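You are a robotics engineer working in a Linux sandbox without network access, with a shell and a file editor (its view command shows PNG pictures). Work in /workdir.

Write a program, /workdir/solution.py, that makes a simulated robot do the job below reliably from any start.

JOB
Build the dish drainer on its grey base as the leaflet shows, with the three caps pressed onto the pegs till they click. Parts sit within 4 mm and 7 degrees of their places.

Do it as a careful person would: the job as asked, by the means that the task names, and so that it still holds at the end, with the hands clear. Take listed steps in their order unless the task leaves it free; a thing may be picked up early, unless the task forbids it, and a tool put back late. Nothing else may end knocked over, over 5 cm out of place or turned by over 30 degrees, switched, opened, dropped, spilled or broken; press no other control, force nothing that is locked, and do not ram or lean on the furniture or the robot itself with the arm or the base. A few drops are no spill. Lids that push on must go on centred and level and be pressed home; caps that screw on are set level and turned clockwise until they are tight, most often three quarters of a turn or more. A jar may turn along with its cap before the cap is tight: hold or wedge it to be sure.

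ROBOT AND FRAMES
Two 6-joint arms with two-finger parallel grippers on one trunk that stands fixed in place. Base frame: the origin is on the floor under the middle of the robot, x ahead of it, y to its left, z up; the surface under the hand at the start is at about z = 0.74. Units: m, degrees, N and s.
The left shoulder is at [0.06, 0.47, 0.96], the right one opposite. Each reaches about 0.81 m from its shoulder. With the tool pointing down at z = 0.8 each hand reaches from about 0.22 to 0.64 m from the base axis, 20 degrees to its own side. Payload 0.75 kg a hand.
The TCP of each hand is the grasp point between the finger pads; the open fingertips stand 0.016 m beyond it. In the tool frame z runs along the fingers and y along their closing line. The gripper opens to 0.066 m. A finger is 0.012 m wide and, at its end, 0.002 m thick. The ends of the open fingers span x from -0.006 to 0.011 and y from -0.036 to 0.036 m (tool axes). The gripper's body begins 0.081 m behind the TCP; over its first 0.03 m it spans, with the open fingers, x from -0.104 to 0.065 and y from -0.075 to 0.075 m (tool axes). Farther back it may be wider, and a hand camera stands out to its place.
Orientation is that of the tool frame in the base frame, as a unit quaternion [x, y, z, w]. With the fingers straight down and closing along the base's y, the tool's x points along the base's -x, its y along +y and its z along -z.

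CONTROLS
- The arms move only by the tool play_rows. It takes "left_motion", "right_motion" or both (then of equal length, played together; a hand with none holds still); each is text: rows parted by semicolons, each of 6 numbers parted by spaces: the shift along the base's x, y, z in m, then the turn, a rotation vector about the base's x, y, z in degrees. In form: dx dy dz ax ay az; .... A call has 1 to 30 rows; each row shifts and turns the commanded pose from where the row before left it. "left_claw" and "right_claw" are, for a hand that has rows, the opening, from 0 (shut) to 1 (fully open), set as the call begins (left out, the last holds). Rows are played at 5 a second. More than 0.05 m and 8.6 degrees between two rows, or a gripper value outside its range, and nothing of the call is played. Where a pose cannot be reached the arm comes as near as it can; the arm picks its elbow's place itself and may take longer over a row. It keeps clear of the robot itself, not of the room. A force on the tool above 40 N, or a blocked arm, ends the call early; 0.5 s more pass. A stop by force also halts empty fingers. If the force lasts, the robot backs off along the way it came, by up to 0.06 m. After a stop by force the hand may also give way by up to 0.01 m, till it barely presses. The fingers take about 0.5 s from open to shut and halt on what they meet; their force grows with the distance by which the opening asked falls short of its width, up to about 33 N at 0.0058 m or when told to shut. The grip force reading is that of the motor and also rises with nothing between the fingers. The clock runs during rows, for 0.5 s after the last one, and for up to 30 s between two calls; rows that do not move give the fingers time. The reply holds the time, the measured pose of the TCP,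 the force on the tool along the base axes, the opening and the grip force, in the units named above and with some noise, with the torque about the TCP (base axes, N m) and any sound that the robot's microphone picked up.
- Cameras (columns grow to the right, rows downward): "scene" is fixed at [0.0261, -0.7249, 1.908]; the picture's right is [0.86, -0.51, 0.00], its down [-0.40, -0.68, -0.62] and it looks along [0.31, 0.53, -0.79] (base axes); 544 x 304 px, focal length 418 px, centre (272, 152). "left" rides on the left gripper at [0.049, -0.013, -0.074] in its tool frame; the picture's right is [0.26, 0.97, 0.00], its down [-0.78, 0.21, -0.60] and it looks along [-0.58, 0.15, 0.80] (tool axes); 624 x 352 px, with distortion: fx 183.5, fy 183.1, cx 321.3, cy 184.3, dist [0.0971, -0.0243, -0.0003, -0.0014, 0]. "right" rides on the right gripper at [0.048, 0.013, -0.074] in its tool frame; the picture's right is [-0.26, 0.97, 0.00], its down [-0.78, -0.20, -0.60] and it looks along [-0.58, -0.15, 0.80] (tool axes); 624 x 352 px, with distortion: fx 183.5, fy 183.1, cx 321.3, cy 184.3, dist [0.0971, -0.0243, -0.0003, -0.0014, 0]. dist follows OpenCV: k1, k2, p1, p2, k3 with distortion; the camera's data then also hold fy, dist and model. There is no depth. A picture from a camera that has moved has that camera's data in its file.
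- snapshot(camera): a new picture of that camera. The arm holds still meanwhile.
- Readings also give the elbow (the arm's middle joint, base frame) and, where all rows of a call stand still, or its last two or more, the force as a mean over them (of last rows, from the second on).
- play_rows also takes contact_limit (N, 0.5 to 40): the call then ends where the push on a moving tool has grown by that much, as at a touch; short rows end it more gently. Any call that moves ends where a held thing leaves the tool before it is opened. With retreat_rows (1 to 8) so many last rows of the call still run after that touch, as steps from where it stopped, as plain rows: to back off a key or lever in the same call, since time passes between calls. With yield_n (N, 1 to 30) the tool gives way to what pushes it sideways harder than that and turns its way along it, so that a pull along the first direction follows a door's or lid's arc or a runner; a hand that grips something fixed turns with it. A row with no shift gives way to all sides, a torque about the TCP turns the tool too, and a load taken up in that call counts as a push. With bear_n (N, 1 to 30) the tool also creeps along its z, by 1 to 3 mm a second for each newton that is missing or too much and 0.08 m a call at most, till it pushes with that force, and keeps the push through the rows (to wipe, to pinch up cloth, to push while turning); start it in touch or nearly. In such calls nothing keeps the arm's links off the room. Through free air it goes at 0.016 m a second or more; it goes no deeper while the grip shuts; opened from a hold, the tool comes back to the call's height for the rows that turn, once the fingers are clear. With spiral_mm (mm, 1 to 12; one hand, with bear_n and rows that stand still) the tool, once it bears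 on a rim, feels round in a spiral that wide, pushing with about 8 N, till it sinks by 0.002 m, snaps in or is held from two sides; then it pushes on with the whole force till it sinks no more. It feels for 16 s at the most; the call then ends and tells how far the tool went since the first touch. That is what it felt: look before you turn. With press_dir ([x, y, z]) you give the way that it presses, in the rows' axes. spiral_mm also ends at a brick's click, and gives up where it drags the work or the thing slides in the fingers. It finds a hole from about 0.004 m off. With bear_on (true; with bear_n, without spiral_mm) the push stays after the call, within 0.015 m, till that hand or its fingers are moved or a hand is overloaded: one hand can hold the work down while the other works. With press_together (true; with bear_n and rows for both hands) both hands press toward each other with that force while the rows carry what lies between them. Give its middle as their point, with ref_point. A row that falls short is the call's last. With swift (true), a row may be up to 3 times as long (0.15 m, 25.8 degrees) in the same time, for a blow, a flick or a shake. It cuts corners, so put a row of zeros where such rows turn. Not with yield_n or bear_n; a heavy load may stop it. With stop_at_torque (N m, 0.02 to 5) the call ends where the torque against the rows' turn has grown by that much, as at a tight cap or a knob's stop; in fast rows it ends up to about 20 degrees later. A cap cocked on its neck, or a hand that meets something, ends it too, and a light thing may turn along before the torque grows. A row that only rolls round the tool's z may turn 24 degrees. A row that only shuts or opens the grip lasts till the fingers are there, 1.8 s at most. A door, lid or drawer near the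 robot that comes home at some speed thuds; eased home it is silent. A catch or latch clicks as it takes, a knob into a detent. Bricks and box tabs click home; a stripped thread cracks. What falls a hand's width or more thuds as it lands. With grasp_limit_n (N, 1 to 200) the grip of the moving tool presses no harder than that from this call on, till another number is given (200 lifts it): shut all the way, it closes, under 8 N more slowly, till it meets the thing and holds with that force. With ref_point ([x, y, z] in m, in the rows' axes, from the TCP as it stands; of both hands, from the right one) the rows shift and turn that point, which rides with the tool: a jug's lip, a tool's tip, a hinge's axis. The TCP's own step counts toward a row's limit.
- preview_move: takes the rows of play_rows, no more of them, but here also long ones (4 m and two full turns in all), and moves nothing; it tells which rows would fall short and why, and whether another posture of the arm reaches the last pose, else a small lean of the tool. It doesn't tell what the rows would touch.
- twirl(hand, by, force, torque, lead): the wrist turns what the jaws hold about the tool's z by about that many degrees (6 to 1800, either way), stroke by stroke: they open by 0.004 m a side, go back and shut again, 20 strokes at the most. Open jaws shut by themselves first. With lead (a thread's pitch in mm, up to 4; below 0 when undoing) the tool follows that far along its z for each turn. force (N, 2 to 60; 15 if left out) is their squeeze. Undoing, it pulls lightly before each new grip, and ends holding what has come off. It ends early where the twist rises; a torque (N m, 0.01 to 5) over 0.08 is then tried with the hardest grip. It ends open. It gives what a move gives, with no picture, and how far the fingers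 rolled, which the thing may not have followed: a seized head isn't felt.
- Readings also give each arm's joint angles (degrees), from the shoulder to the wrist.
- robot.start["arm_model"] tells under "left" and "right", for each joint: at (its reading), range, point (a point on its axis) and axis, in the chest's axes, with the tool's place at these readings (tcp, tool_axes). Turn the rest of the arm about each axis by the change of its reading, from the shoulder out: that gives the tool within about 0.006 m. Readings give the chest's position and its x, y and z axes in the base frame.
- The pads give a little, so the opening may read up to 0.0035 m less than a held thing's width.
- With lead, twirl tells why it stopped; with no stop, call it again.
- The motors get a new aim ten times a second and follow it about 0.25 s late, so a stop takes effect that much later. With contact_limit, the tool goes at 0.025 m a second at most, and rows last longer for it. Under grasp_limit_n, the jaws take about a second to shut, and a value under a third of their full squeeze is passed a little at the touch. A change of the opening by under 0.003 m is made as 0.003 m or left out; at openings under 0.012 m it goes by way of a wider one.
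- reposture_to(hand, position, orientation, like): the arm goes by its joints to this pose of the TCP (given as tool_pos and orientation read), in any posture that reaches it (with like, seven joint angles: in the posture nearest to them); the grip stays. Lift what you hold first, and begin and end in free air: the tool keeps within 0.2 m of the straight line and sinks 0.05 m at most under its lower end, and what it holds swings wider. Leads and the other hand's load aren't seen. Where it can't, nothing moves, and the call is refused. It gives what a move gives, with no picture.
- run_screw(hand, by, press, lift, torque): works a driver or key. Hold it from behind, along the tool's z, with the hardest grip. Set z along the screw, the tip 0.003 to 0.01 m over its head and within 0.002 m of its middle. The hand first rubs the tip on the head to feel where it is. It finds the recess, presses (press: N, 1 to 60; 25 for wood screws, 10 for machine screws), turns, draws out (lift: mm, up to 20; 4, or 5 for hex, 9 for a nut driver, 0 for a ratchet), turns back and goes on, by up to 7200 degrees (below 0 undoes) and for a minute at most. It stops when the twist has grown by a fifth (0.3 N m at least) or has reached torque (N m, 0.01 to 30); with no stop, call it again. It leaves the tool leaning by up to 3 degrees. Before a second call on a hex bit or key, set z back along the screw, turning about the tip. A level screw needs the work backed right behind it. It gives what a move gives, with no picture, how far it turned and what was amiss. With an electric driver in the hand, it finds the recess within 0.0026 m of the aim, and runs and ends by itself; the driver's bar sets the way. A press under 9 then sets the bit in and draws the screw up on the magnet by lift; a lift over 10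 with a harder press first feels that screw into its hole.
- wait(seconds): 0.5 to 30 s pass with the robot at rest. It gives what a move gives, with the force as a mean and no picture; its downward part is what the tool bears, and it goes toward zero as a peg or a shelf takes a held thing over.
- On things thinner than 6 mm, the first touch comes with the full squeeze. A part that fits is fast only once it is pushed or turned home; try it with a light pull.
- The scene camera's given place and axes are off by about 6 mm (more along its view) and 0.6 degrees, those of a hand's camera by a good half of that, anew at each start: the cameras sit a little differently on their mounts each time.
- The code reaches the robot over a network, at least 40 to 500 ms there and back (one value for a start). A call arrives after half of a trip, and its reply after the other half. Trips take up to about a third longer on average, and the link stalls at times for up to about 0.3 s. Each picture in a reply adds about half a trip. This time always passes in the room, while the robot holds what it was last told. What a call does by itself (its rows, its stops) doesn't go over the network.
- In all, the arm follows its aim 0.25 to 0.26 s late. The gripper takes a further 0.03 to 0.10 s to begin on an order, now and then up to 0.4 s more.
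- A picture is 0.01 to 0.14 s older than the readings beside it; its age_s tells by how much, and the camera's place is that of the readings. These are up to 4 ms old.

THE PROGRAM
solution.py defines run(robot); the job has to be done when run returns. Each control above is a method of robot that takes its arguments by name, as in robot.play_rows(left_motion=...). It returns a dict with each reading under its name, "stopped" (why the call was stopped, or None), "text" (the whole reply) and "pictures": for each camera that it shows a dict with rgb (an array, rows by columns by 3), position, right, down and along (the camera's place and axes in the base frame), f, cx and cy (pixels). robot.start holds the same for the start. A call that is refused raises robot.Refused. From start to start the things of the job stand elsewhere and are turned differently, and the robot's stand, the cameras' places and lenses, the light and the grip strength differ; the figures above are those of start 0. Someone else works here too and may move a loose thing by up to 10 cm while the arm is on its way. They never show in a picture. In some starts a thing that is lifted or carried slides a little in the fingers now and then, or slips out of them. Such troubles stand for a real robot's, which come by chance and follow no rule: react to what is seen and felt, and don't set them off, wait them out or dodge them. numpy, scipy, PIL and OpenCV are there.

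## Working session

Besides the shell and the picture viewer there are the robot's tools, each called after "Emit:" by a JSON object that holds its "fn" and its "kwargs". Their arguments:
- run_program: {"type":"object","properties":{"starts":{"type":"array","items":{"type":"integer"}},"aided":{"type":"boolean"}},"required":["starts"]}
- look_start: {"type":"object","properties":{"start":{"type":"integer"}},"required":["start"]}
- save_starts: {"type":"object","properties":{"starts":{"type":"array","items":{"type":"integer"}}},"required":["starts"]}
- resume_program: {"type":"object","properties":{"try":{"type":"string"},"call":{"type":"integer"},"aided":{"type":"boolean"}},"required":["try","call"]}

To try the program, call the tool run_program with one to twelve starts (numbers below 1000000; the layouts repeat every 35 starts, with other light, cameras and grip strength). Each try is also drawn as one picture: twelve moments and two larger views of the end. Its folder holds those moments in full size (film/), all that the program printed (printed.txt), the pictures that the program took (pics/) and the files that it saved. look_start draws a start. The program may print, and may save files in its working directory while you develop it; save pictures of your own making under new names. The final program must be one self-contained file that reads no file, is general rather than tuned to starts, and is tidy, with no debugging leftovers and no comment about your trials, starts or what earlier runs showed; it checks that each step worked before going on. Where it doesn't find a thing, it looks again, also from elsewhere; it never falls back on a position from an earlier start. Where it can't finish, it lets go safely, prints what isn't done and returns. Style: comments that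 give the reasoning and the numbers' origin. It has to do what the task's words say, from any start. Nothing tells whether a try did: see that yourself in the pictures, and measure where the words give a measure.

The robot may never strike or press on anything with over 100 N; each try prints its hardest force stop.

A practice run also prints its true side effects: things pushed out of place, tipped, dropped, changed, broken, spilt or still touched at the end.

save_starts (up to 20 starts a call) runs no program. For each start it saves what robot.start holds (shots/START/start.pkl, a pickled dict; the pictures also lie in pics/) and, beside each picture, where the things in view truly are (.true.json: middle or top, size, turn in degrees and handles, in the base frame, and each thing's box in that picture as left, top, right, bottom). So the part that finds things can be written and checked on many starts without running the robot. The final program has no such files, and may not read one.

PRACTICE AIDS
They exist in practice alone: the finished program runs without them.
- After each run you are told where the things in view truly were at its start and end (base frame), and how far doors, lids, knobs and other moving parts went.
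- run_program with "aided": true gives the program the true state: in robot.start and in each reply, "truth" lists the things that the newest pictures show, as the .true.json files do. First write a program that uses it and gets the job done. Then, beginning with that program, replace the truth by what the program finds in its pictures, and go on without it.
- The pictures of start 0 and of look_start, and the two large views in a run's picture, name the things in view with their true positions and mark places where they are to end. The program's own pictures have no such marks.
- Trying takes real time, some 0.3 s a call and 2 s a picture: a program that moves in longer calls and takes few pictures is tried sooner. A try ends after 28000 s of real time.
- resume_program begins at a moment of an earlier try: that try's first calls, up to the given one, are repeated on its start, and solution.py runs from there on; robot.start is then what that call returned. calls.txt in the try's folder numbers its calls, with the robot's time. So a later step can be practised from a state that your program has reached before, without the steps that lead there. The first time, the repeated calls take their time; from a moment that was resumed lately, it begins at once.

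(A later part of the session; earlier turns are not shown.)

```bash
cd /workdir; cat src/d_fit.py src/e_kin.py src/f_world.py
```

```text
# ----------------------------------------------------------------------------
# Fitting models to pictures
# ----------------------------------------------------------------------------
class Node:
    """A pose under a parent node (None: the base frame), with the shape of a part or none."""

    def __init__(self, name, T, parent=None, kind=None):
        self.name, self.T, self.parent, self.kind = name, T, parent, kind
        self.shape = SHAPES.get(kind)

    def world(self):
        return self.T if self.parent is None else self.parent.world() @ self.T

    def chain(self):
        return [self] + ([] if self.parent is None else self.parent.chain())

    def place(self):
        return self.world()[:3, 3]

    def moved(self, value, change):
        return value @ twist(change)


class Angles(Node):
    """Six numbers in the place of a pose."""

    def moved(self, value, change):
        return value + change


def cast(bodies, eye, rays, shrink=0.0):
    """Depth, material and number of the body that each ray (base frame) meets first."""
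    depth, material, which = np.full(len(rays), np.inf), np.zeros(len(rays), int), np.full(len(rays), -1)
    for i, body in enumerate(bodies):
        T = body.world()
        d, m = body.shape.cast((eye - T[:3, 3]) @ T[:3, :3], rays @ T[:3, :3], shrink)
        first = d < depth
        depth[first], material[first], which[first] = d[first], m[first], i
    return depth, material, which


class Outline:
    """The edge points of some bodies that a camera should see, and the materials on both their sides."""

    def __init__(self, picture, camera, bodies, blockers, spacing=3.0):
        self.picture, self.camera, self.bodies = picture, camera, list(bodies)
        C = camera.world()
        eye, rows = C[:3, 3], []
        for i, body in enumerate(self.bodies):
            T = inv(C) @ body.world()
            P, D, kind, step, group = body.shape.contour(inv(T)[:3, 3])
            uv, inside = picture.project(apply(T, P))
            tangent = (picture.project(apply(T, P + D * 1e-4))[0] - uv) * 1e4
            length = np.linalg.norm(tangent, axis=1) * step
            stride = np.clip(spacing / (length + 1e-6), 1, 12).astype(int)
            keep = inside & (np.arange(len(P)) % np.where(kind == HOLE, np.minimum(stride, 2), stride) == 0) & (length > 0.15)
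            rows.append((P[keep], D[keep], kind[keep], group[keep], np.full(keep.sum(), i), uv[keep],
                         unit(tangent[keep]), apply(body.world(), P[keep]), D[keep] @ body.world()[:3, :3].T,
                         np.minimum(length * stride / spacing, 2)[keep]))
        P, D, kind, group, owner, uv, tangent, X, along, share = (np.concatenate(c) for c in zip(*rows))
        keep = picture.free[tuple(np.rint(uv[:, ::-1]).astype(int).T)]
        keep[keep] = cast(blockers, eye, X[keep] - eye, shrink=0.3 * MM)[0] > 1
        k = np.flatnonzero(keep)
        normal = np.c_[-tangent[k, 1], tangent[k, 0]]
        own = (X[k] - eye) @ C[:3, 2]
        across = WIRE_R * unit(np.cross(X[k] - eye, along[k]))
        half = np.abs(((picture.project(apply(inv(C), X[k] + across))[0] - uv[k]) * normal).sum(1)) * (kind[k] == WIRE)
        offsets = np.array([-2.5, -0.4, 0.4, 2.5])[:, None] + np.array([-1, -1, 1, 1])[:, None] * 1.15 * half
        rays = picture.rays((uv[k] + offsets[..., None] * normal).reshape(-1, 2)) @ C[:3, :3].T
        depth, material, _ = (a.reshape(4, -1) for a in cast(blockers, eye, rays))
        # An edge right beside another one would be confused with it, and steel vanishes before the wood it mirrors.
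        clean = (material[0] == material[1]) & (material[2] == material[3])
        clean &= (depth.min(0) > own - 0.012) | (kind[k] == RIDGE)
        steel = (material == STEEL).any(0) | (kind[k] == WIRE)
        clean &= ~(steel & np.isin(material, (PINE, WALNUT)).any(0)) & ~((kind[k] == WIRE) & (material == STEEL).any(0))
        k = k[clean]
        self.P, self.D, self.kind, self.group, self.owner, self.share = (a[k] for a in (P, D, kind, group, owner, share))
        self.sides, self.range, self.half = material[[0, 3]][:, clean], own[clean], half[clean]
        # The points of one edge share its error of some 0.15 px, against 0.4 px of their own,
        # so a long edge counts for no more than seven points.
        _, edge = np.unique(self.owner * 1000 + self.group, return_inverse=True)
        self.weight = self.share / (1 + np.bincount(edge, self.share)[edge] / 7)

    def locate(self):
        """Pixels and normals at the present poses."""
        C = inv(self.camera.world())
        self.X, self.Xc, Dc = np.zeros((3, len(self.P), 3))
        for i, body in enumerate(self.bodies):
            m = self.owner == i
            T = body.world()
            self.X[m], Dc[m] = apply(T, self.P[m]), self.D[m] @ (C @ T)[:3, :3].T
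        self.Xc = apply(C, self.X)
        self.uv, self.inside = self.picture.project(self.Xc)
        tangent = unit(self.picture.project(self.Xc + Dc * 1e-4)[0] - self.uv)
        self.normal = np.c_[-tangent[:, 1], tangent[:, 0]]

    def jacobian(self, index):
        """How far each point moves along its normal (px) with a twist of each node in 'index'."""
        slope = np.stack([((self.picture.project(self.Xc + e * 1e-5)[0] - self.uv) * self.normal).sum(1) * 1e5
                          for e in np.eye(3)], 1) @ self.camera.world()[:3, :3].T
        J = np.zeros((len(self.P), 6 * len(index)))
        everything = np.ones(len(J), bool)
        terms = [(node, everything, -1) for node in self.camera.chain()]
        terms += [(node, self.owner == i, 1) for i, body in enumerate(self.bodies) for node in body.chain()]
        for node, m, sign in terms:
            if node in index and m.any():
                T = node.world()
                g, lever = slope[m] @ T[:3, :3], (self.X[m] - T[:3, 3]) @ T[:3, :3]
                J[m, 6 * index[node]:6 * index[node] + 6] += sign * np.c_[g, np.cross(lever, g)]
        return J

    def evidence(self, reach):
        """Along each normal, in half pixels out to 'reach': the offsets, the strength of an edge of the
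        expected sort there, and the plain strength, whose peak gives the exact place."""
        picture, pad = self.picture, 6 + int(2 * self.half.max())
        s = np.arange(-2 * int(np.ceil(reach)) - pad, 2 * int(np.ceil(reach)) + pad + 1) / 2
        tangent = np.c_[self.normal[:, 1], -self.normal[:, 0]] * np.where(self.kind == HOLE, 0.3, 1.0)[:, None]

        def sample(image, rows, along=0.0):
            xy = (self.uv[rows, None] + s[:, None] * self.normal[rows, None] + along * tangent[rows, None]).astype(np.float32)
            return cv2.remap(image, xy[..., 0], xy[..., 1], cv2.INTER_LINEAR, borderMode=cv2.BORDER_REPLICATE)

        rows = np.arange(len(self.P))
        colour = sum(sample(picture.smooth, rows, a) for a in (-1.0, 0.0, 1.0)) / 3
        step = np.roll(colour, -1, 1) - np.roll(colour, 1, 1)
        plain = np.sqrt((step ** 2).mean(2))
        rise = step.mean(2)
        hole, ridge = self.kind == HOLE, self.kind == RIDGE
        # Seen from above a ring runs so that its normal points outward, where the wood is lighter.
        plain[hole] = np.maximum(rise[hole], 0)
        if ridge.any():
            grey = colour[ridge].mean(2)
            for w in np.unique(width := np.clip(np.rint(2 * picture.focal[0] * 2.6 * MM / self.range[ridge]), 3, 10).astype(int)):
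                g = ndimage.gaussian_filter1d(grey[width == w], w / 4, axis=1)
                plain[np.flatnonzero(ridge)[width == w]] = np.maximum(g - (np.roll(g, w, 1) + np.roll(g, -w, 1)) / 2, 0)
        wire, width = self.kind == WIRE, np.maximum(np.rint(2 * self.half), 2).astype(int)
        for w in np.unique(width[wire]):
            m = wire & (width == w)
            g = plain[m] / (plain[m] + 8)
            pair = [sum(np.roll(g, k * d, 1) for k in (-1, 1)) / 2 for d in (w, w + 5)]
            strength = np.clip(pair[0] - 0.6 * pair[1], 0, 0.95)
            plain[m] = 8 * strength / (1 - strength)
        gate = np.ones_like(plain)
        for side, sign in ((0, 1), (1, -1)):
            for material, like in picture.like.items():
                m = np.flatnonzero((self.sides[side] == material) & ~wire)
                if len(m):
                    profile = sample(like, m)
                    here, there = np.roll(profile, 4 * sign, 1), np.roll(profile, -5 * sign, 1)
                    alone = (self.sides[1 - side, m] != material)[:, None]
                    if material == GREY:    # shadows on the table are as grey as the tray, but lighter
                        darker = soft(sign * (rise[m] + step[m, :, 0] - step[m, :, 2]), -1, 1)
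                        gate[m] *= np.where(alone & (self.sides[1 - side, m] == TABLE)[:, None], darker * (0.3 + 0.7 * here), 1)
                    else:
                        gate[m] *= np.where(hole[m, None], 1, np.where(alone, here * (1 - 0.9 * there), here ** 0.5))
        xy = self.uv[:, None] + s[:, None] * self.normal[:, None]
        valid = (xy > 1).all(2) & (xy < (picture.width - 2, picture.height - 2)).all(2) & self.inside[:, None]
        valid &= sample(picture.free.astype(np.float32), rows) > 0.5
        # Strength levels off at a clear edge (some 8 grey levels a pixel), so that none outvotes the rest.
        score = valid * gate * plain / (plain + 8)
        return s[pad:-pad], score[:, pad:-pad], plain[:, pad - 1:-pad + 1]

    def match(self, reach):
        """Takes the best edge along each normal as the point's goal; 'reach' may differ by point."""
        reach = np.broadcast_to(reach, len(self.P))
        s, score, plain = self.evidence(reach.max())
        peak = (plain[:, 1:-1] >= plain[:, :-2]) & (plain[:, 1:-1] > plain[:, 2:])
        score = score * peak * (np.abs(s) <= reach[:, None])
        best = np.argmax(score * np.exp(-0.7 * (s / reach[:, None]) ** 2), 1)
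        rows = np.arange(len(best))
        a, b, c = (plain[rows, best + i] for i in range(3))
        self.offset = s[best] + 0.25 * (a - c) / np.minimum(a - 2 * b + c, -1e-6) * peak[rows, best]
        self.goal = self.uv + self.offset[:, None] * self.normal
        self.strength = score[rows, best]

    def creases(self):
        """Edges with one material on both sides: faint, and easily confused with the grain."""
        return (self.sides[0] == self.sides[1]) & (self.kind < 0)

    def residual(self):
        return ((self.goal - self.uv) * self.normal).sum(1)


# ----------------------------------------------------------------------------
# The arms' geometry, as the arm model in robot.start gives it. The six angles
# are: heading, shoulder, elbow, forearm roll, wrist bend and hand roll.
# ----------------------------------------------------------------------------
SHOULDER = {"left": np.array([0.06, 0.47, 0.96]), "right": np.array([0.06, -0.47, 0.96])}
UPPER_ARM, FOREARM, HAND_LENGTH = np.array([0.06, 0.0, 0.3]), 0.3, 0.1997
JOINT_AXES = np.eye(3)[[2, 1, 1, 0, 1, 0]]
TOOL_AXES = np.array([[0.0, 0, 1], [0, 1, 0], [-1, 0, 0]])
JOINT_LOW = np.array([-175, -104, 2, -175, -105, -175]) * DEG
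JOINT_HIGH = np.array([175, 70, 178, 175, 126, 175]) * DEG


def forward(hand, q):
    """The tool's pose, and a point on each joint's axis with that axis."""
    R, p, points, axes = np.eye(3), SHOULDER[hand], [], []
    links = (np.zeros(3), UPPER_ARM, np.zeros(3), (FOREARM, 0, 0), np.zeros(3), (HAND_LENGTH, 0, 0))
    for axis, angle, link in zip(JOINT_AXES, q - np.array([0, 0, np.pi / 2, 0, 0, 0]), links):
        points.append(p)
        axes.append(R @ axis)
        R = R @ rot(axis * angle)
        p = p + R @ link
    return pose(R @ TOOL_AXES, p), np.array(points), np.array(axes)


def jacobian(hand, q):
    """Shift of the TCP and turn of the tool, in base axes, for a turn of each joint."""
    T, points, axes = forward(hand, q)
    return np.c_[np.cross(axes, T[:3, 3] - points), axes].T


def wrist_distance(hand, T):
    return np.linalg.norm(T[:3, 3] - HAND_LENGTH * T[:3, 2] - SHOULDER[hand])


def inverse(hand, T, near=None):
    """The angles with the elbow up; the arm is stretched toward what it cannot reach. The wrist may bend
    either way: the one is taken that leaves the forearm's roll nearest to that of 'near', or to zero."""
    w = T[:3, 3] - HAND_LENGTH * T[:3, 2] - SHOULDER[hand]
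    a, d = np.linalg.norm(UPPER_ARM), np.linalg.norm(w)
    at_shoulder = np.arccos(np.clip((a * a + d * d - FOREARM ** 2) / (2 * a * d), -1, 1))
    at_elbow = np.arccos(np.clip((d * d - a * a - FOREARM ** 2) / (2 * a * FOREARM), -1, 1))
    crank = np.arctan2(UPPER_ARM[0], UPPER_ARM[2])
    q = [np.arctan2(w[1], w[0]), np.arctan2(np.hypot(*w[:2]), w[2]) - at_shoulder - crank, at_elbow + crank]
    R = (rot(UP * q[0]) @ rot([0, q[1] + q[2] - np.pi / 2, 0])).T @ T[:3, :3] @ TOOL_AXES.T
    roll, bend, spin = np.arctan2(R[1, 0], -R[2, 0]), np.arccos(np.clip(R[0, 0], -1, 1)), np.arctan2(R[0, 1], R[0, 2])
    if abs(wrap(roll - (0 if near is None else near[3]))) > np.pi / 2:
        roll, bend, spin = wrap(roll + np.pi), -bend, wrap(spin + np.pi)
    return np.r_[q, roll, bend, spin]


def refine(hand, q, T):
    """Angles near q that fit the pose T: a pose is read finer (0.03 mm, 0.04 degrees) than they are (0.03 degrees)."""
    now, weight = forward(hand, q)[0], 1 / np.repeat([0.03 * MM, 0.04 * DEG], 3)
    J = jacobian(hand, q) * weight[:, None]
    error = np.r_[T[:3, 3] - now[:3, 3], rotvec(T[:3, :3] @ now[:3, :3].T)] * weight
    return q + np.linalg.solve(J.T @ J + np.eye(6) / (0.1 * DEG) ** 2, J.T @ error)


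# ----------------------------------------------------------------------------
# What is known: the poses of the parts and the errors of both arms, with one
# covariance over all of them (an iterated Kalman filter on the edges seen).
# ----------------------------------------------------------------------------
TABLE_Z = 0.74


def sigma(x, y, z, rx, ry, rz):
    """Six standard deviations, given in mm and degrees."""
    return np.array([x * MM, y * MM, z * MM, rx * DEG, ry * DEG, rz * DEG])


def level(xy, yaw):
    """The uncertainty of a thing that is known to stand flat."""
    return sigma(xy, xy, 0.15, 0.05, 0.05, yaw)


def adjoint(T):
    """Takes a twist in the frame T to the frame of T's parent."""
    R, (x, y, z) = T[:3, :3], T[:3, 3]
    return np.block([[R, np.array([[0, -z, y], [z, 0, -x], [-y, x, 0]]) @ R], [np.zeros((3, 3)), R]])


def finger_solids(gap, camera):
    """Both fingers, for Picture.hide; 'camera' is given in their tool's frame."""
    return [(planes, shift(0, -gap / 2) @ np.diag([1, side, 1, 1]) @ camera) for side in (1, -1) for planes in FINGER]


class Hand:
    """Where a hand truly is. The task puts it some millimetres and degrees off its readings; an offset for
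    each joint and for the arm's base explains that to 0.5 mm and 0.08 degrees, and 'slack' holds the rest."""
    SLACK = sigma(0.5, 0.5, 0.5, 0.08, 0.08, 0.08)

    def __init__(self, world, name, start):
        self.world, self.name = world, name
        model = start["arm_model"][name]
        read = pose(Rotation.from_matrix(np.array(model["tool_axes"]).T).as_matrix(),
                    np.add(model["tcp"], start["chest position"]))
        self.given_mount = inv(read) @ Picture(start["pictures"][name]).given
        self.tool = Node(name + " tool", read)
        self.base = world.add(Node(name + " base", shift(*SHOULDER[name])), sigma(4, 4, 3, 0.3, 0.3, 0.3))
        self.offsets = world.add(Angles(name + " offsets", np.zeros(6)), np.array([1.3, 0.7, 0.8, 3, 1.5, 1.5]) * DEG)
        self.slack = world.add(Node(name + " slack", np.eye(4)), self.SLACK)
        self.camera = world.add(Node(name + " camera", self.given_mount, self.tool), sigma(2, 2, 3.5, 0.25, 0.25, 0.25))
        self.q, self.gap = inverse(name, read), start[name + "_finger_gap"]
        self.last_seen = read

    def tool_at(self, q):
        return self.base.T @ shift(*-SHOULDER[self.name]) @ forward(self.name, q + self.offsets.T)[0] @ self.slack.T

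    def nominal(self, T):
        """The true pose T as an arm without errors in base and slack would have to take it."""
        return shift(*SHOULDER[self.name]) @ inv(self.base.T) @ T @ inv(self.slack.T)

    def angles_for(self, T, near=None):
        return inverse(self.name, self.nominal(T), near) - self.offsets.T

    def sensitivity(self, q):
        """The tool's own twist for a change of the base, of the offsets and of the slack."""
        true_q = q + self.offsets.T
        R = forward(self.name, true_q)[0][:3, :3]
        return {self.base: adjoint(inv(self.tool.T) @ self.base.T),
                self.offsets: np.kron(np.eye(2), R.T) @ jacobian(self.name, true_q), self.slack: np.eye(6)}

    def forget_slack(self):
        """The slack holds for one neighbourhood: it fades over 0.15 m or 40 degrees."""
        way = untwist(inv(self.last_seen) @ self.tool.T)
        keep = np.exp(-np.linalg.norm(way[:3]) / 0.15 - np.linalg.norm(way[3:]) / (40 * DEG) - 0.03)
        self.slack.T = twist(keep * untwist(self.slack.T))
        self.world.loosen(self.slack, self.SLACK * np.sqrt(1 - keep ** 2), keep)
        self.last_seen = self.tool.T


class World:
    def __init__(self):
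        self.index, self.P, self.hands, self.bodies = {}, np.zeros((0, 0)), {}, []

    def add(self, node, spread):
        self.index[node] = len(self.index)
        self.P = np.pad(self.P, (0, 6))
        self.loosen(node, spread)
        return node

    def add_body(self, name, kind, T, spread):
        self.bodies.append(self.add(Node(name, T, None, kind), spread))
        return self.bodies[-1]

    def block(self, node):
        return slice(6 * self.index[node], 6 * self.index[node] + 6)

    def loosen(self, node, spread, keep=1.0, axes=None):
        """Adds uncertainty, along the node's own axes or those of the frame 'axes' (given in the node's frame)."""
        b = self.block(node)
        self.P[b] *= keep
        self.P[:, b] *= keep
        A = np.eye(6) if axes is None else adjoint(axes)
        self.P[b, b] += A @ np.diag(np.square(spread)) @ A.T

    def put(self, node, T, spread, parent=None, axes=None):
        """Starts the node afresh at T under 'parent'."""
        node.T, node.parent = T, parent
        self.loosen(node, spread, 0.0, axes)

    def spread(self, node):
        return np.sqrt(np.diag(self.P)[self.block(node)])

    def save(self):
        return {node: (node.T, node.parent) for node in self.index}, self.P.copy()

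    def restore(self, saved):
        for node, (T, parent) in saved[0].items():
            node.T, node.parent = T, parent
        self.P[:len(saved[1]), :len(saved[1])] = saved[1]
        self.pose_hands()

    def shift_from(self, saved, x):
        for node, i in self.index.items():
            node.T = node.moved(saved[0][node][0], x[6 * i:6 * i + 6])

    def pose_hands(self, picture=None):
        """Sets the hands as they stood for that picture, or as they stand now."""
        for name, hand in self.hands.items():
            hand.tool.T = hand.tool_at(hand.q if picture is None else picture.angles[name])

    def take(self, hand, data):
        """Makes a picture ready for use."""
        picture = Picture(data)
        hand.q = refine(hand.name, hand.q, picture.given @ inv(hand.given_mount))
        picture.hand, picture.gap = hand, hand.gap
        picture.angles = {name: h.q.copy() for name, h in self.hands.items()}
        self.pose_hands()
        hand.forget_slack()
        self.pose_hands()
        self.prepare(picture)
        return picture

    def prepare(self, picture):
        hand = picture.hand
        C = hand.camera.world()
        picture.free[:] = True
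        picture.hide(finger_solids(picture.gap, hand.camera.T), 4 + int(2.5 * self.spread(hand.camera)[:2].max() / MM))
        for other in self.hands.values():
            seen_from = inv(other.tool.T) @ C
            if other is not hand and np.linalg.norm(seen_from[:3, 3]) < 0.55:
                picture.hide(finger_solids(other.gap, seen_from) + [(planes, seen_from) for planes in PALM], 4)
        rays = picture.coarse_rays() @ C[:3, :3].T
        x, y, _ = (C[:3, 3] + rays * ((TABLE_Z - C[2, 3]) / np.minimum(rays[:, 2:], -1e-3))).T
        picture.classify(picture.full_size((np.abs(x - 0.52) < 0.24) & (np.abs(y) < 0.6)) > 0)

    def rows(self, outline):
        """How far each edge point moves along its normal with each of the unknowns."""
        hands = list(self.hands.values())
        columns = {**self.index, **{hand.tool: len(self.index) + i for i, hand in enumerate(hands)}}
        J = outline.jacobian(columns)
        for hand in hands:
            of_tool = J[:, 6 * columns[hand.tool]:6 * columns[hand.tool] + 6]
            if of_tool.any():
                for node, M in hand.sensitivity(outline.picture.angles[hand.name]).items():
                    J[:, self.block(node)] += of_tool @ M
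        return J[:, :len(self.P)]

    def outline(self, picture, bodies):
        self.pose_hands(picture)
        outline = Outline(picture, picture.hand.camera, bodies, self.bodies)
        outline.locate()
        return outline

    def blur(self, J, P=None):
        """How unsure each point's place is, in pixels."""
        return np.sqrt(np.maximum(((J @ (self.P if P is None else P)) * J).sum(1), 0))

    def scan(self, pictures, bodies):
        """Where the expectation is too vague for the nearest edge to be the right one: tries many poses
        within it against all edges near by, and draws the next ones round the best."""
        views = []
        for picture in pictures:
            o = self.outline(picture, bodies)
            if len(o.P) > 5:
                J = self.rows(o)
                s, score, _ = o.evidence(np.clip(3 * self.blur(J).max(), 3, 45))
                views.append((J, s[0], score * (o.weight * ~o.creases())[:, None]))
        if not views:
            return np.zeros(len(self.P))
        values, vectors = np.linalg.eigh(self.P)
        root = vectors * np.sqrt(np.maximum(values, 0))
        _, reach, ways = np.linalg.svd(np.vstack([v[0] for v in views]) @ root, full_matrices=False)
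        basis = root @ ways[:8].T
        scale = reach[0] / np.sqrt(sum(len(v[0]) for v in views))
        random, mean, spread = np.random.default_rng(0), np.zeros(basis.shape[1]), np.eye(basis.shape[1])
        for width in np.geomspace(max(scale / 4, 0.7), 0.7, 5):
            z = random.multivariate_normal(mean, spread, 1200)
            z[0] = mean
            total = -0.15 * (z ** 2).sum(1)
            for J, first, score in views:
                wide = ndimage.gaussian_filter1d(ndimage.maximum_filter1d(score, int(2 * width) | 1, axis=1), width, axis=1)
                at = np.rint(2 * (z @ (J @ basis).T - first)).astype(int)
                total += np.pad(wide, ((0, 0), (1, 1)))[np.arange(len(J)), np.clip(at + 1, 0, wide.shape[1] + 1)].sum(1)
            best = z[np.argsort(-total)[:40]]
            mean = best[0]
            spread = (best - mean).T @ (best - mean) / len(best) + 1e-6 * np.eye(len(mean))
        return basis @ mean

    def fit(self, pictures, bodies, scan=False):
        """Takes the bodies' edges in. Returns for each body how much of it shows, and which share of that fits."""
        saved, eye = self.save(), np.eye(len(self.P))
        x = self.scan(pictures, bodies) if scan else np.zeros(len(eye))
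        self.shift_from(saved, x)
        H, outlines, widest = np.zeros_like(eye), [], 6.0 if scan else 14.0
        for narrowing in range(6):
            outlines = [o for o in (self.outline(p, bodies) for p in pictures) if len(o.P) > 2]
            for o in outlines:
                self.pose_hands(o.picture)
                o.reach = np.clip(3 * self.blur(self.rows(o)) + 1.5, 2, max(widest, 2))
                o.match(o.reach)
            for iteration in range(3):
                H, g = np.zeros_like(eye), np.zeros(len(eye))
                for o in outlines:
                    self.pose_hands(o.picture)
                    o.locate()
                    J, e, c = self.rows(o), o.residual(), np.maximum(o.reach / (2 + 1.5 * iteration), 0.45)
                    w = o.strength * o.weight / (c * (1 + (e / c) ** 2)) ** 2 * np.where(o.creases(), 0.15 * (o.reach < 3), 1)
                    H += J.T @ (J * w[:, None])
                    g += J.T @ (w * e)
                x = np.linalg.solve(eye + self.P @ H, self.P @ (g + H @ x))
                self.shift_from(saved, x)
            widest = 0.55 * max((np.percentile(o.reach, 90) for o in outlines), default=0)
            if widest < 1.2 and narrowing:
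                break
        self.P = np.linalg.solve(eye + self.P @ H, self.P)
        self.P = (self.P + self.P.T) / 2
        shown, fitting = np.zeros((2, len(bodies)))
        for o in outlines:
            self.pose_hands(o.picture)
            o.locate()
            weight = o.weight * ~o.creases()
            shown += np.bincount(o.owner, weight, len(bodies))
            fitting += np.bincount(o.owner, weight * (np.abs(o.residual()) < 0.9) * (o.strength > 0.12), len(bodies))
        self.outlines = outlines
        self.pose_hands()
        return {body: (n, k / max(n, 1e-6)) for body, n, k in zip(bodies, shown, fitting)}

    def fit_mount(self, hand, pictures):
        """Finds the camera's place on the hand from the open fingers. In the mean of several pictures
        they stay sharp while the background blurs."""
        grey = cv2.GaussianBlur(np.mean([p.rgb.mean(2) for p in pictures], 0), (0, 0), 0.6)
        lens, edges = pictures[0], np.repeat(FINGER_EDGES, (4, 14, 14), 0)
        along = np.r_[np.linspace(0.2, 0.8, 4), np.linspace(0.08, 0.92, 14), np.linspace(0.08, 0.92, 14)][:, None]
        points = edges[:, 0] + along * (edges[:, 1] - edges[:, 0]) + (0, lens.gap / 2, 0)
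        points, ahead = (np.vstack([p, p * (1, -1, 1)]) for p in (points, points + 0.001 * (edges[:, 1] - edges[:, 0])))
        side = np.repeat([1, -1], len(edges))[:, None]
        b, saved = self.block(hand.camera), self.save()

        def pixels(x, which=points):
            return lens.project(apply(inv(saved[0][hand.camera][0] @ twist(x)), which))[0]

        def contrast(uv, normal):
            """How much lighter it is just outside the finger than just inside."""
            out, inside = ((uv + k * normal).astype(np.float32) for k in (0.5, -0.5))
            return np.maximum(cv2.remap(grey, out[..., 0], out[..., 1], cv2.INTER_LINEAR)
                              - cv2.remap(grey, inside[..., 0], inside[..., 1], cv2.INTER_LINEAR), 0)

        x, H, eye = np.zeros(len(self.P)), np.zeros_like(self.P), np.eye(len(self.P))
        normal = unit(pixels(x[b], ahead) - pixels(x[b]))[:, ::-1] * (-1, 1) * side
        # A millimetre is 2.5 px this close, so the search begins on a grid over three sigmas.
        grid = np.array(list(itertools.product(np.arange(-7, 7.1, 0.7), np.arange(-7, 7.1, 0.7), np.arange(-10, 11, 2)))) * MM
        seen = lens.project((apply(inv(hand.camera.T), points) - grid[:, None]).reshape(-1, 3))[0].reshape(len(grid), -1, 2)
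        rise = contrast(seen, 3 * normal)
        x[b][:3] = grid[np.argmax((rise / (rise + 25)).sum(1))]
        for reach in (4, 3, 2, 2):
            uv = pixels(x[b])
            s = np.arange(-2 * reach - 1, 2 * reach + 2) / 2
            rise = contrast(uv[:, None] + s[:, None] * normal[:, None], normal[:, None])
            best = np.argmax((rise * np.exp(-0.5 * (s / reach) ** 2))[:, 1:-1], 1) + 1
            lo, top, hi = (rise[np.arange(len(best)), best + i] for i in (-1, 0, 1))
            goal = uv + (s[best] + np.clip(0.25 * (lo - hi) / np.minimum(lo - 2 * top + hi, -1e-6), -0.5, 0.5))[:, None] * normal
            J = np.stack([((pixels(x[b] + 1e-6 * d) - uv) * normal).sum(1) * 1e6 for d in np.eye(6)], 1)
            for iteration in range(3):
                e, c = ((goal - pixels(x[b])) * normal).sum(1), max(0.5, reach / (2 + 1.5 * iteration))
                w = 0.2 * top / (top + 8) / (c * (1 + (e / c) ** 2)) ** 2
                H[b, b], g = J.T @ (J * w[:, None]), np.zeros(len(x))
                g[b] = J.T @ (w * e)
                x = np.linalg.solve(eye + self.P @ H, self.P @ (g + H @ x))
        share = np.mean(np.abs(e) < 0.8)
        if share > 0.7:
            self.shift_from(saved, x)
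            self.P = np.linalg.solve(eye + self.P @ H, self.P)
            self.pose_hands()
        return share
```

```bash
cd /workdir; cat src/g_arm.py dev/harness.py dev/x.py dev/build.py
```

```text
# ----------------------------------------------------------------------------
# Driving an arm. Each joint is a spring with dry friction: its command has to
# lead it by the sag under its load, plus a band of play toward where it goes.
# ----------------------------------------------------------------------------
GIVE = np.array([0.2, 0.14, 0.15, 0.4, 0.4, 0.8]) * DEG     # turn of each joint per N m
REACH = 0.586           # shoulder to wrist; the straight arm's 0.606 leaves no room to steer
FULL_GAP = 0.066
STILL = np.array([0.03, 0.04, 0.06, 0.1, 0.08, 0.15]) * DEG    # not worth a move: each is some 0.3 mm at the tool


class Stopped(Exception):
    """A move ended early."""


def weight_torques(hand, q):
    """What the links' weights (0.8, 0.7 and 0.8 kg explain the sag) do to the joints."""
    T, points, axes = forward(hand, q)
    masses = ((1, (points[1] + points[2]) / 2, 0.8), (2, (points[2] + points[4]) / 2, 0.7), (3, points[4] + 0.09 * T[:3, 2], 0.8))
    return np.array([sum(9.81 * m * axes[j] @ np.cross(UP, at - points[j]) for link, at, m in masses if link >= j)
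                     for j in range(3)] + [0, 0, 0])


class Arm(Hand):
    def __init__(self, world, name, robot):
        super().__init__(world, name, robot.start)
        self.robot = robot
        self.read(robot.start)
        self.claw, self.wide = 1.0, np.zeros(6)
        self.lose_command()

    def read(self, reply):
        name, mirror = self.name, -1 if self.name == "left" else 1
        angles = np.delete(reply[name + "_joint angles"], 2) * DEG * (mirror, 1, 1, mirror, 1, mirror)
        self.q = refine(name, angles, pose(Rotation.from_quat(reply[name + "_orientation"]).as_matrix(), reply[name + "_tool_pos"]))
        self.gap, self.force = reply[name + "_finger_gap"], np.array(reply[name + "_contact_force"])
        self.tool.T = self.tool_at(self.q)

    def sag_and_play(self, q):
        """The shoulder's friction grows with its load; the bands were measured in small steps to and fro."""
        load = weight_torques(self.name, q)
        return -GIVE * load, np.array([0.3, 0.11 * abs(load[1]) + 0.03, 0.58, 0.1, 0.1, 0.36]) * DEG + self.wide

    def lose_command(self):
        """At the start and after a stop the command is not known exactly."""
        self.bias, self.side = np.zeros(6), np.zeros(6)
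        self.command = forward(self.name, self.q + self.sag_and_play(self.q)[0])[0]

    def lead(self):
        return refine(self.name, refine(self.name, self.q, self.command), self.command) - self.q

    def play(self, commands, still=0, **options):
        """Takes the command through these poses, in rows that stay under the limits of 0.05 m and 8.6 degrees."""
        rows = []
        for T in commands:
            step = np.r_[T[:3, 3] - self.command[:3, 3], rotvec(T[:3, :3] @ self.command[:3, :3].T) / DEG]
            n = 1 + int(max(np.linalg.norm(step[:3]) / 0.049, np.linalg.norm(step[3:]) / 8.5))
            rows += [step / n] * n
            self.command = T
        rows += [np.zeros(6)] * still
        for i in range(0, len(rows), 30):
            text = ";".join(" ".join("%.6f" % v for v in row) for row in rows[i:i + 30])
            reply = self.robot.play_rows(**{self.name + "_motion": text, self.name + "_claw": self.claw}, **options)
            for arm in self.world.hands.values():
                arm.read(reply)
            if reply["stopped"] or "out of reach" in reply["text"]:
                self.lose_command()
                raise Stopped(reply["stopped"] or "out of reach")
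        return reply

    def follow(self, path, still=0, learn=True, push=np.zeros(6)):
        """Takes the joints through these readings. In free air, what is left of the lead is learnt as bias.
        'push' is a force and a torque that the tool is to exert at the end."""
        before, last, side, commands = self.q, self.q.copy(), self.side.copy(), []
        for i, q in enumerate(path):
            moving = np.abs(q - last) > STILL
            side[moving], last[moving] = np.sign(q - last)[moving], q[moving]
            sag, play = self.sag_and_play(q)
            strain = GIVE * (push @ jacobian(self.name, q)) * (i + 1) / len(path)
            commands.append(forward(self.name, last + sag + self.bias + play * side + strain)[0])
        self.play(commands, still)
        self.side = side
        if learn:
            short = (last - self.q) * (last != before)
            far = np.abs(last - before).max() > 8 * DEG
            self.bias += short * (0.6 if far else np.array([0.4, 0.4, 0.35, 0.25, 0.25, 0.25]))
            self.wide += short * side * (0.03 if far else 0.08)

    def line(self, T, step=0.02, still=0, learn=True):
        """Straight to the true pose T."""
        A = self.tool_at(self.q)
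        way, turn = T[:3, 3] - A[:3, 3], rotvec(T[:3, :3] @ A[:3, :3].T)
        n = 1 + int(max(np.linalg.norm(way) / step, np.linalg.norm(turn) / (6 * DEG)))
        poses = [pose(rot(turn * s) @ A[:3, :3], A[:3, 3] + way * s) for s in np.arange(1, n + 1) / n]
        self.follow(list(itertools.accumulate(poses, lambda q, P: self.angles_for(P, q), initial=self.q))[1:], still, learn)

    def glide(self, way, rows=1):
        """Shifts the command without turning it: each turn makes the wrist jump by some tenths of a degree.
        That is exact as long as no joint has to reverse."""
        before = self.q
        self.play([shift(*way * (i + 1) / rows) @ self.command for i in range(rows)])
        self.side = np.where(np.abs(self.q - before) > STILL, np.sign(self.q - before), self.side)

    def miss(self, T, lever=0.05):
        way = untwist(inv(T) @ self.tool_at(self.q))
        return np.linalg.norm(way[:3]) + lever * np.linalg.norm(way[3:])

    def settle(self, T, within=0.7 * MM, step=0.02):
        """The motors' aims come in steps of about 0.5 mm at the tool, so there is no coming nearer than that."""
        for _ in range(4):
            self.line(T, step)
            if self.miss(T) < within:
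                break

    def pull_in(self, T):
        """T, drawn level toward the shoulder as far as it is out of reach."""
        N = self.nominal(T)
        w = N[:3, 3] - HAND_LENGTH * N[:3, 2] - SHOULDER[self.name]
        over = np.hypot(*w[:2]) - np.sqrt(max(REACH ** 2 - w[2] ** 2, 0.01))
        return shift(*-unit(w[:2]) * max(over, 0)) @ T

    def swing(self, T):
        """Through free air by the joints, never lower than the lower end."""
        a, b, A = self.q, self.angles_for(T), self.tool_at(self.q)
        n = 1 + int(max(np.linalg.norm(T[:3, 3] - A[:3, 3]) / 0.035, np.abs(b - a).max() / (6 * DEG)))
        path = []
        for s in np.arange(1, n) / n:
            P = self.tool_at(a + s * (b - a))
            lift = max(A[2, 3] + s * (T[2, 3] - A[2, 3]) - P[2, 3], 0)
            path.append(self.angles_for(self.pull_in(shift(0, 0, lift) @ P), a + s * (b - a)))
        self.follow(path + [b])

    def grip(self, gap, rows=3):
        self.claw = float(np.clip(gap / FULL_GAP, 0, 1))
        self.play([], rows)

    def look(self):
        return self.world.take(self, self.robot.snapshot(camera=self.name)["pictures"][self.name])


# ---- development harness ----
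import pickle, os, time, base64
np.set_printoptions(suppress=True, linewidth=200, precision=2)
U = np.r_[[1000] * 3, [1 / DEG] * 3]
DOWN = np.diag([-1.0, 1, -1])
class Rec:
    def __init__(s, robot, n=0):
        s.r, s.start, s.Refused, s.n, s.log, s.pics, s.truth = robot, robot.start, robot.Refused, n, [], 0, []
    def __getattr__(s, name):
        def call(**kw):
            r = getattr(s.r, name)(**kw); s.n += 1; s.last = r
            if name == 'snapshot': s.pics += 1
            if r.get('truth'): s.truth = r['truth']
            s.log.append((s.n, name, kw, {k: v for k, v in r.items() if k != 'pictures'}))
            return r
        return call
def dump(w, extra=None):
    d = dict(P=w.P, nodes=[(n.name, n.kind, n.T, n.parent.name if n.parent else None, {k: v for k, v in vars(n).items() if k not in ('name', 'kind', 'T', 'parent', 'shape') and not isinstance(v, Node)}) for n in w.index],
             arms={h: {k: v for k, v in vars(a).items() if isinstance(v, (np.ndarray, float, int))} for h, a in w.hands.items()}, extra=extra)
    return pickle.loads(pickle.dumps(d))
def load(w, d):
    for name, kind, T, parent, more in d['nodes'][len(w.index):]: w.add_body(name, kind, T, np.zeros(6))
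    by = {n.name: n for n in list(w.index) + [a.tool for a in w.hands.values()]}
    for n, (name, kind, T, parent, more) in zip(w.index, d['nodes']): n.T, n.parent = T, by.get(parent); vars(n).update(more)
    w.P = d['P']
    for h, a in w.hands.items(): vars(a).update(d['arms'][h])
    w.pose_hands()
    return d['extra']
def ori(yaw, tilt=0, roll=0): return rot(UP * yaw * DEG) @ rot([roll * DEG, 0, 0]) @ rot([0, -tilt * DEG, 0]) @ DOWN
def view(a, target, dist, yaw=None, tilt=15):
    target = np.array(target, float)
    if yaw is None: yaw = np.arctan2(*(target - SHOULDER[a.name])[1::-1]) / DEG
    R = ori(yaw, tilt); d = unit(np.array([-.3, .15 if a.name == 'left' else -.15, .94]))
    return a.pull_in(pose(R, target - R @ (a.camera.T[:3, 3] + d * dist)))
class X:
    def __init__(s, robot, s0, ck=None):
        if ck:
            d = pickle.load(open('/workdir/runs/%s/%s.pkl' % ck, 'rb')); now = robot.start
            r = s.r = Rec(robot, d['extra']); r.start = pickle.load(open('/workdir/shots/%d/start.pkl' % s0, 'rb'))
        else: r = s.r = Rec(robot)
        w = s.w = World(); w.hands = {h: Arm(w, h, r) for h in HANDS}; s.L, s.R = w.hands.values()
        if ck: load(w, d)
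        else:
            for i, (k, T) in enumerate(pickle.load(open('/workdir/dev/lay.pkl', 'rb'))[s0]):
                w.add_body(k + str(i), k, T, level(1.5, .7) if k not in ('hoop', 'peg') else sigma(.7, .7, .5, 1.5, 1.5, 1))
        s.B = {k: [b for b in w.bodies if b.kind == k] for k in SHAPES}; s.tray = s.B['tray'][0]
    def ck(s, name):
        pickle.dump(dump(s.w, s.r.n), open(name + '.pkl', 'wb')); pickle.dump(s.r.log, open('log.pkl', 'wb')); print('CK', name, s.r.n, 't', s.r.last.get('t'))
    def near(s, p, rng=.33):
        return [b for b in s.w.bodies if np.linalg.norm(b.place() - p.hand.camera.place()) < rng + np.abs(b.shape.high).max() * .7]
    def see(s, a, focus=None, scan=False, tag=''):
        p = a.look(); T0 = a.camera.world(); F0 = focus.world() if focus else None
        r = s.w.fit([p], s.near(p, .5 if scan else .33), scan=scan)
        cv2.imwrite('v%03d_%s.jpg' % (s.r.n, tag), DRAW(s.w.outlines[0]) if s.w.outlines else p.rgb[..., ::-1])
        print('   see', s.r.n, a.name[0], tag, 'cam', (untwist(inv(T0) @ a.camera.world()) * U).round(1), *(['obj', (untwist(inv(F0) @ focus.world()) * U).round(1), '%d/%.2f' % r.get(focus, (0, 0))] if focus else []))
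        return p
    def calibrate(s):
        c = s.tray.place()
        for a, sg in ((s.R, -1), (s.L, 1)): a.swing(pose(ori(-sg * 20), (.28, sg * .36, 1.03)))
        for a, sg in ((s.R, -1), (s.L, 1)):
            P = []
            for d, yaw, tilt in (((-.03, sg * .33), 0, 15), ((-.03, sg * .2), -sg * 70, 10), ((-.05, sg * .05), -sg * 20, 25), ((-.05, sg * .02), -sg * 90, 25)):
                a.swing(view(a, c + (*d, 0), .34, yaw, tilt)); P.append(a.look())
            print('mount', s.w.fit_mount(a, P))
            for n, p in enumerate(P):
                s.w.pose_hands(p); s.w.prepare(p); r = s.w.fit([p], [b for b in s.w.bodies if b.kind in ('tray', 'holder', 'hoop rail', 'peg rail', 'bearer')], scan=True)
                print('  ', ' '.join('%s %d/%.2f' % (b.name, *v) for b, v in r.items() if v[0] > 15))
            s.park(a)
    def park(s, a):
        sg = 1 if a is s.L else -1
        s.rise(a); a.swing(pose(ori(-sg * 20), (.28, sg * .40, 1.03)))
    def rise(s, a, z=.93):
        T = a.tool_at(a.q)
        if T[2, 3] < z - .002: a.line(a.pull_in(shift(0, 0, z - T[2, 3]) @ T), .03)
    def over(s, a, T, z=.93):
        s.rise(a, z); a.swing(a.pull_in(shift(0, 0, z - T[2, 3]) @ T))
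    def say(s, a, tag, T=None):
        print('  ', tag, s.r.n, *(['miss', (np.r_[a.tool_at(a.q)[:3, 3] - T[:3, 3], rotvec(a.tool_at(a.q)[:3, :3] @ T[:3, :3].T)] * U).round(1)] if T is not None else []), 'F', a.force, 'gap', a.gap, 'lead', (a.lead() / DEG).round(2), [l for l in s.r.last['text'].split('\n') if not l.startswith(('left_', 'right_', 'chest', 't:')) and 'joints allow' not in l] or '')
    def pick(s, a, b, G, gap, z=.93, up=.05, lift=.04):
        a.claw = gap / FULL_GAP; print('PICK', a.name, b.name, 'reach %.3f' % wrist_distance(a.name, b.world() @ G))
        s.over(a, b.world() @ G, z); a.line(a.pull_in(shift(0, 0, up) @ b.world() @ G), .03); s.see(a, b, tag='pre')
        a.settle(shift(0, 0, .004) @ b.world() @ G); s.see(a, b, tag='at'); a.settle(b.world() @ G); s.say(a, 'at', b.world() @ G)
        a.grip(0); s.say(a, 'shut', b.world() @ G)
        T = inv(a.tool.T) @ b.world(); c = apply(T, G[:3, 3]); T = shift(0, -c[1], 0) @ T
        if b.kind != 'tray':
            s.w.put(b, T, sigma(.7, .3, .7, 1 if b.kind in('hoop','cap') else .4, 1.5, .4), a.tool, inv(T))
            a.line(a.pull_in(shift(0, 0, lift) @ a.tool.T), .015); s.see(a, b, tag='held')
    def aim(s, a, b, goal): return goal @ inv(b.T)
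    def hover(s, a, b, goal, h, z=.93, observer=None):
        print('PLACE', b.name, 'reach %.3f' % wrist_distance(a.name, s.aim(a, b, goal())))
        s.over(a, s.aim(a, b, goal()), z); a.settle(a.pull_in(s.aim(a, b, shift(0, 0, h + .004) @ goal())))
        s.w.loosen(b, sigma(.3, .1, .3, .1, .3, .1), axes=inv(b.T)); s.see(a, b, tag='hover')
        if observer is not None:
            o = s.R if a is s.L else s.L
            s.over(o, observer(o)); o.line(observer(o), .03); s.see(o, b, tag='obs')
        T = s.aim(a, b, shift(0, 0, h) @ goal()); a.settle(T); s.say(a, 'hover', T); s.see(a, b, tag='hover2')
        print('   rel', (untwist(inv(goal()) @ b.world()) * U).round(1))
    def sink(s, a, b, goal, beyond=.003):
        T = s.aim(a, b, goal()); a.line(shift(0, 0, -beyond) @ T, .004, learn=False); s.say(a, 'sunk', T)
    def release(s, a, b, gap, goal, up=.05):
        a.grip(gap); s.say(a, 'open'); T = b.world(); s.w.put(b, goal(), sigma(1, 1, 1.5, 1, 1, 1))
        a.line(a.pull_in(shift(0, 0, up) @ a.tool.T), .015); s.see(a, b, tag='done'); print('   END rel', (untwist(inv(goal()) @ b.world()) * U).round(1))
def DRAW(o, k=2):
    im = cv2.resize(o.picture.rgb.astype(np.uint8)[..., ::-1], None, fx=k, fy=k, interpolation=cv2.INTER_CUBIC)
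    for uv, e, st in zip(o.uv, o.residual(), o.strength):
        cv2.circle(im, tuple(np.rint(((uv + .5) * k - .5) * 16).astype(int)), 10, (255, 0, 255) if st < .15 else (0, 255, 0) if abs(e) < .7 else (0, 0, 255), -1, cv2.LINE_AA, 4)
    return im
def face(b, direction):
    """body-frame yaw (0/180) whose x points along direction"""
    return 0 if b.world()[:3, 0] @ direction > 0 else 180
def rot4(deg): return flat(0, 0, deg * DEG)
def run(robot):
    x = X(robot, START, CK)
    try: main(x, x.w, x.L, x.R, x.tray)
    finally: pickle.dump(x.r.log, open('log.pkl', 'wb'))
def regrip(x, a, b, k=1.):
    T = b.T; x.w.loosen(b, sigma(.5, .2, .5, 1.5, 1., .2) * k, axes=inv(T))
def feet(b, goal): return (apply(inv(goal) @ b.world(), [(-.038, 0, 0), (.038, 0, 0)]) - [(-.038, 0, 0), (.038, 0, 0)]).ravel().round(4) * 1000
import sys,glob,pickle
sys.path.insert(0,'/workdir')
src=''.join(open(f).read() for f in sorted(glob.glob('/workdir/src/[a-y]_*.py')))
for f in sys.argv[1:]: src+=open(f).read()
open('/workdir/solution.py','w').write(src)
compile(src,'solution.py','exec'); print(len(src.splitlines()),'lines')
```

```bash
cd /workdir; cat dev/e1.py dev/e2.py dev/replay.py tmp/base.py; ls runs; tail -30 runs/017_start4/printed.txt
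```

```text
START, CK = 4, ('017_start4', 'shown')
REACH = .596
def foot(b, goal): return (inv(goal) @ b.world())[:3, 3].round(4) * 1000
def main(x, w, L, R, tray):
    b = x.B['peg'][0]; rail = x.B['peg rail'][0]
    def goal(depth=.0, dx=0, dy=0):
        return flat(*apply(rail.world(), (.024, 0, .028))[:2], 49 * DEG, .785 - depth) @ shift(dx * MM, dy * MM)
    def on(h): return goal(-h * MM, -.55 * h - .5, .25 * h)
    for n in range(16):
        if n:
            R.line(x.aim(R, b, goal(depth=-.03, dx=-35)), .02); x.w.loosen(b, sigma(.5, .2, .5, .3, 2, .2), axes=inv(b.T)); x.see(R, b, True, 'show')
        R.line(x.aim(R, b, on(28)), .02)
        R.line(x.aim(R, b, on(15)), .02); out = []
        def err():
            f = foot(b, goal()); return (f - [-.55 * f[2] - .5, .25 * f[2], 0]).round(1)
        out.append(err())
        for h in (8, 2.5):
            R.glide(on(h)[:3, 3] - b.place()); out.append(err())
        R.glide(on(-1)[:3, 3] - b.place()); f0 = foot(b, goal())
        R.glide(np.array([0, 0, -.004]), 2); f1 = foot(b, goal())
        if f1[2] < -1.5: R.glide(np.array([0, 0, -.006]), 2)
        print('TAP', n, *out, '->', f0, f1, foot(b, goal()))
        R.line(shift(0, 0, .008 - foot(b, goal())[2] * MM) @ R.tool.T, .004, learn=False)
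START, CK = 4, ('017_start4', 'shown')
REACH = .596
def main(x, w, L, R, tray):
    out = []
    def go(tag, T, still=0):
        R.play([T] if T is not None else [], still); out.append((tag, inverse('right', R.command, R.q), R.q.copy(), R.command))
    R.line(shift(*-heading(49 * DEG) * .07) @ shift(0, 0, .05) @ R.tool.T)
    go('w', None, 30); go('w', None, 30)
    for sg in (1, -1):
        for i in range(50):
            q = inverse('right', R.command, R.q); q[4] += sg * .06 * DEG; go('j5', forward('right', q)[0])
    for sg in (1, -1):
        for i in range(40): go('z', shift(0, 0, sg * .0005) @ R.command)
    for sg in (1, -1):
        for i in range(30):
            q = inverse('right', R.command, R.q); q[5] += sg * .1 * DEG; go('j6', forward('right', q)[0])
    for sg in (1, -1):
        for i in range(30):
            q = inverse('right', R.command, R.q); q[3] += sg * .1 * DEG; go('j4', forward('right', q)[0])
    pickle.dump(out, open('id.pkl', 'wb'))
import sys,glob,os; sys.path.insert(0,'/workdir'); os.chdir('/workdir')
for f in sorted(glob.glob('/workdir/src/[a-y]_*.py'))+['dev/harness.py']: exec(compile(open(f).read(),f,'exec'))
from tools import *
def picture_data(f):
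    d=json.load(open(f.replace('.png','.json'))); d['rgb']=cv2.imread(f)[...,::-1].copy(); return d
class Replay:
    class Refused(Exception): pass
    class End(BaseException): pass
    def __init__(s,run,start=None):
        s.log=pickle.load(open(f'/workdir/runs/{run}/log.pkl','rb')); s.i=0; s.start=start
        n=sum(l[1]=='snapshot' for l in s.log)
        s.files=sorted([f for f in glob.glob(f'/workdir/runs/{run}/pics/*.png') if '/000_' not in f],key=lambda f:int(f.split('/')[-1].split('_')[0]))[-n:]
    def __getattr__(s,name):
        def call(**kw):
            while True:
                if s.i>=len(s.log): raise Replay.End()
                n,what,k,r=s.log[s.i]
                if what==name or what=='snapshot': break
                s.i+=1; s.skipped(r)
            if what!=name: return s.prev
            s.i+=1; r=dict(r)
            if name=='snapshot': r['pictures']={k['camera']:picture_data(s.files.pop(0))}
            else: s.prev=r
            return r
        return call
    def skipped(s,r): pass
import sys,glob,os; sys.path.insert(0,'/workdir'); os.chdir('/workdir')
for f in sorted(glob.glob('/workdir/src/[a-y]_*.py')): exec(compile(open(f).read(),f,'exec'))
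from tools import *
import time
np.set_printoptions(suppress=True,linewidth=200,precision=2)
U=np.r_[[1000]*3,[1/DEG]*3]
KIND={'drainer base':'tray','notched bearer':'bearer','plate hoop':'hoop','glass peg':'peg','cutlery cup':'cup','peg cap':'cap','hoop holder':'holder'}
def toolpose(st,h): return pose(Rotation.from_quat(st[h+'_orientation']).as_matrix(),st[h+'_tool_pos'])
def truth_bodies(things):
    return [Node(k,flat(*t['centre'][:2],(t['yaw']+(90 if k in('bearer','hoop') else 0))*DEG,t['foot_top_z'][0]),kind=k) for t in things for k in [KIND.get(t['name'],t['name'])]]
def scene(s):
    T={}
    for c in ('scene','left','right'):
        for t in json.load(open(f'shots/{s%35}/pics/000_{c}.true.json'))['things']: T[(t['name'],tuple(t['centre']))]=t
    B=[b for b in truth_bodies(T.values()) if b.kind!='holder']
    hp=np.mean([b.place() for b in B if b.kind=='hoop'],0); y=yaw_of([b for b in B if b.kind=='hoop'][0].T)-90*DEG
    B.append(Node('holder',flat(hp[0],hp[1],y,.74)@shift(0,-.028,0),kind='holder'))
    return B
003_start6
004_start0
005_start0
006_start0
007_start0
007_start4
007_start9
008_start4
009_start4
010_start4
011_start4
012_start4
013_start4
014_start4
015_start4
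016_start4
017_start4
018_start4
019_start4
020_start4
021_start4
022_start4
023_start4
   see 358 r show cam [ 0.2  0.2 -0.1 -0.  -0.   0. ] obj [ 1.1  0.1  0.4  0.  -0.7 -0. ] 15/0.83
PECK 0 1 [-1.1  1.5  2.8] [0.5 1.6 0.4] [-3.8 -5.6  4.8] [0.5 1.6 0.4] [-3.8 -5.6  4.8]
   see 365 r show cam [-0.1  0.   0.1 -0.  -0.   0. ] obj [-1.3 -0.2 -0.1 -0.1  0.9 -0. ] 16/0.80
PECK 0 -1 [-1.3 -2.3  2. ] [ 0.5 -1.6  0.4] [0.8 0.7 5.3] [ 0.5 -1.6  0.4] [0.8 0.7 5.3]
   see 372 r show cam [ 0.1 -0.1 -0.2  0.   0.  -0. ] obj [-1.5  0.  -0.  -0.1  1.  -0. ] 16/0.86
PECK 1 0 [ 0.2 -0.9  2.7] [ 2.3  0.9 -1.5] [1.3 0.9 5.6] [ 2.3  0.9 -1.5] [1.3 0.9 5.6]
   see 379 r show cam [ 0.  -0.   0.1 -0.  -0.   0. ] obj [-0.3 -0.   0.  -0.   0.3 -0. ] 16/0.91
PECK -1 0 [-1.7  1.9  3. ] [1.  2.3 0.3] [-2.7 -1.7  5. ] [1.  2.3 0.3] [-2.7 -1.7  5. ]
   see 386 r show cam [-0. -0. -0.  0. -0.  0.] obj [-1.2  0.   0.1  0.   0.9 -0. ] 17/0.92
PECK 0 2 [-0.1  3.   3.6] [1.2 3.2 0.3] [-4.3 -3.8  6.1] [1.2 3.2 0.3] [-4.3 -3.8  6.1]
   see 393 r show cam [-0.   0.  -0.1 -0.  -0.   0. ] obj [-0.7 -0.1  0.1  0.   0.6 -0. ] 17/0.90
PECK 0 -2 [-1.1 -2.6  2. ] [ 0.6 -2.3  0.5] [-8.7 -9.8  5.1] [ 0.6 -2.3  0.5] [-8.7 -9.8  5.1]
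   see 400 r show cam [ 0.1  0.  -0.1  0.  -0.   0. ] obj [-0.9  0.1  0.2 -0.   0.8 -0. ] 18/0.88
PECK 2 0 [ 0.8 -0.6  3.4] [ 1.3  0.4 -4.1] [0.8 1.5 2.6] [ 1.4  0.2 -9.4] [0.9 1.8 4.1]
   see 408 r show cam [ 0.1 -0.1 -0.1  0.  -0.   0. ] obj [-0.3  0.  -0.  -0.   0.3 -0. ] 17/0.92
PECK -2 0 [-1.   0.3  5. ] [-0.1  0.9 -0.9] [-1.1 -1.   4.6] [-0.1  0.9 -0.9] [-1.1 -1.   4.6]
   see 415 r show cam [-0.2 -0.1 -0.1  0.  -0.  -0. ] obj [-0.1 -0.1 -0.2 -0.   0.1 -0. ] 17/0.96
PECK 0 3 [0.8 2.2 2.9] [0.5 2.2 0.2] [2.  0.7 3.7] [0.5 2.2 0.2] [2.  0.7 3.7]
   see 422 r show cam [ 0.1  0.2  0.  -0.   0.   0. ] obj [-0.6  0.1  0.2  0.   0.6  0. ] 17/0.91
PECK 3 0 [ 1.5 -1.5  3.4] [ 4.5 -0.5  0.8] [-1.9 -3.3  4.7] [ 4.5 -0.5  0.8] [-1.9 -3.3  4.7]
   see 429 r show cam [-0.2 -0.1 -0.1 -0.  -0.  -0. ] obj [-0.2 -0.2 -0.1  0.   0.2  0. ] 17/0.92
PECK 0 0 [-1.   0.4  3.6] [-0.4  0.6 -5. ] [-1.8 -1.7  2.1] [  0.1   0.1 -11.2] [-1.   0.5  3. ]
  deeper 0.014 [  0.5   0.1 -12. ] [10.4  9.2 -2.3]
  deeper 0.018 [  0.5   0.5 -16.2] [-1.6  0.6  6. ]
  deeper 0.021 [  0.7   0.4 -16.2] [-5.2 -4.3  6. ]
  deeper 0.024 [  3.5   0.1 -16.4] [-2.4 -2.7  6.7]
   open 439 F [4.2 2.9 0.1] gap 0.0295 lead [ 0.13 -0.3   0.42  0.42 -0.36 -0.48] 
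   see 441 r done cam [ 0.1  0.1  0.  -0.  -0.   0. ] obj [ 0.1 -0.1  0.8 -0.1  0.3 -0. ] 18/0.86
   END rel [ 0.1 -0.1  0.8 -0.1  0.3 -0. ]
CK peg 441 t None
```

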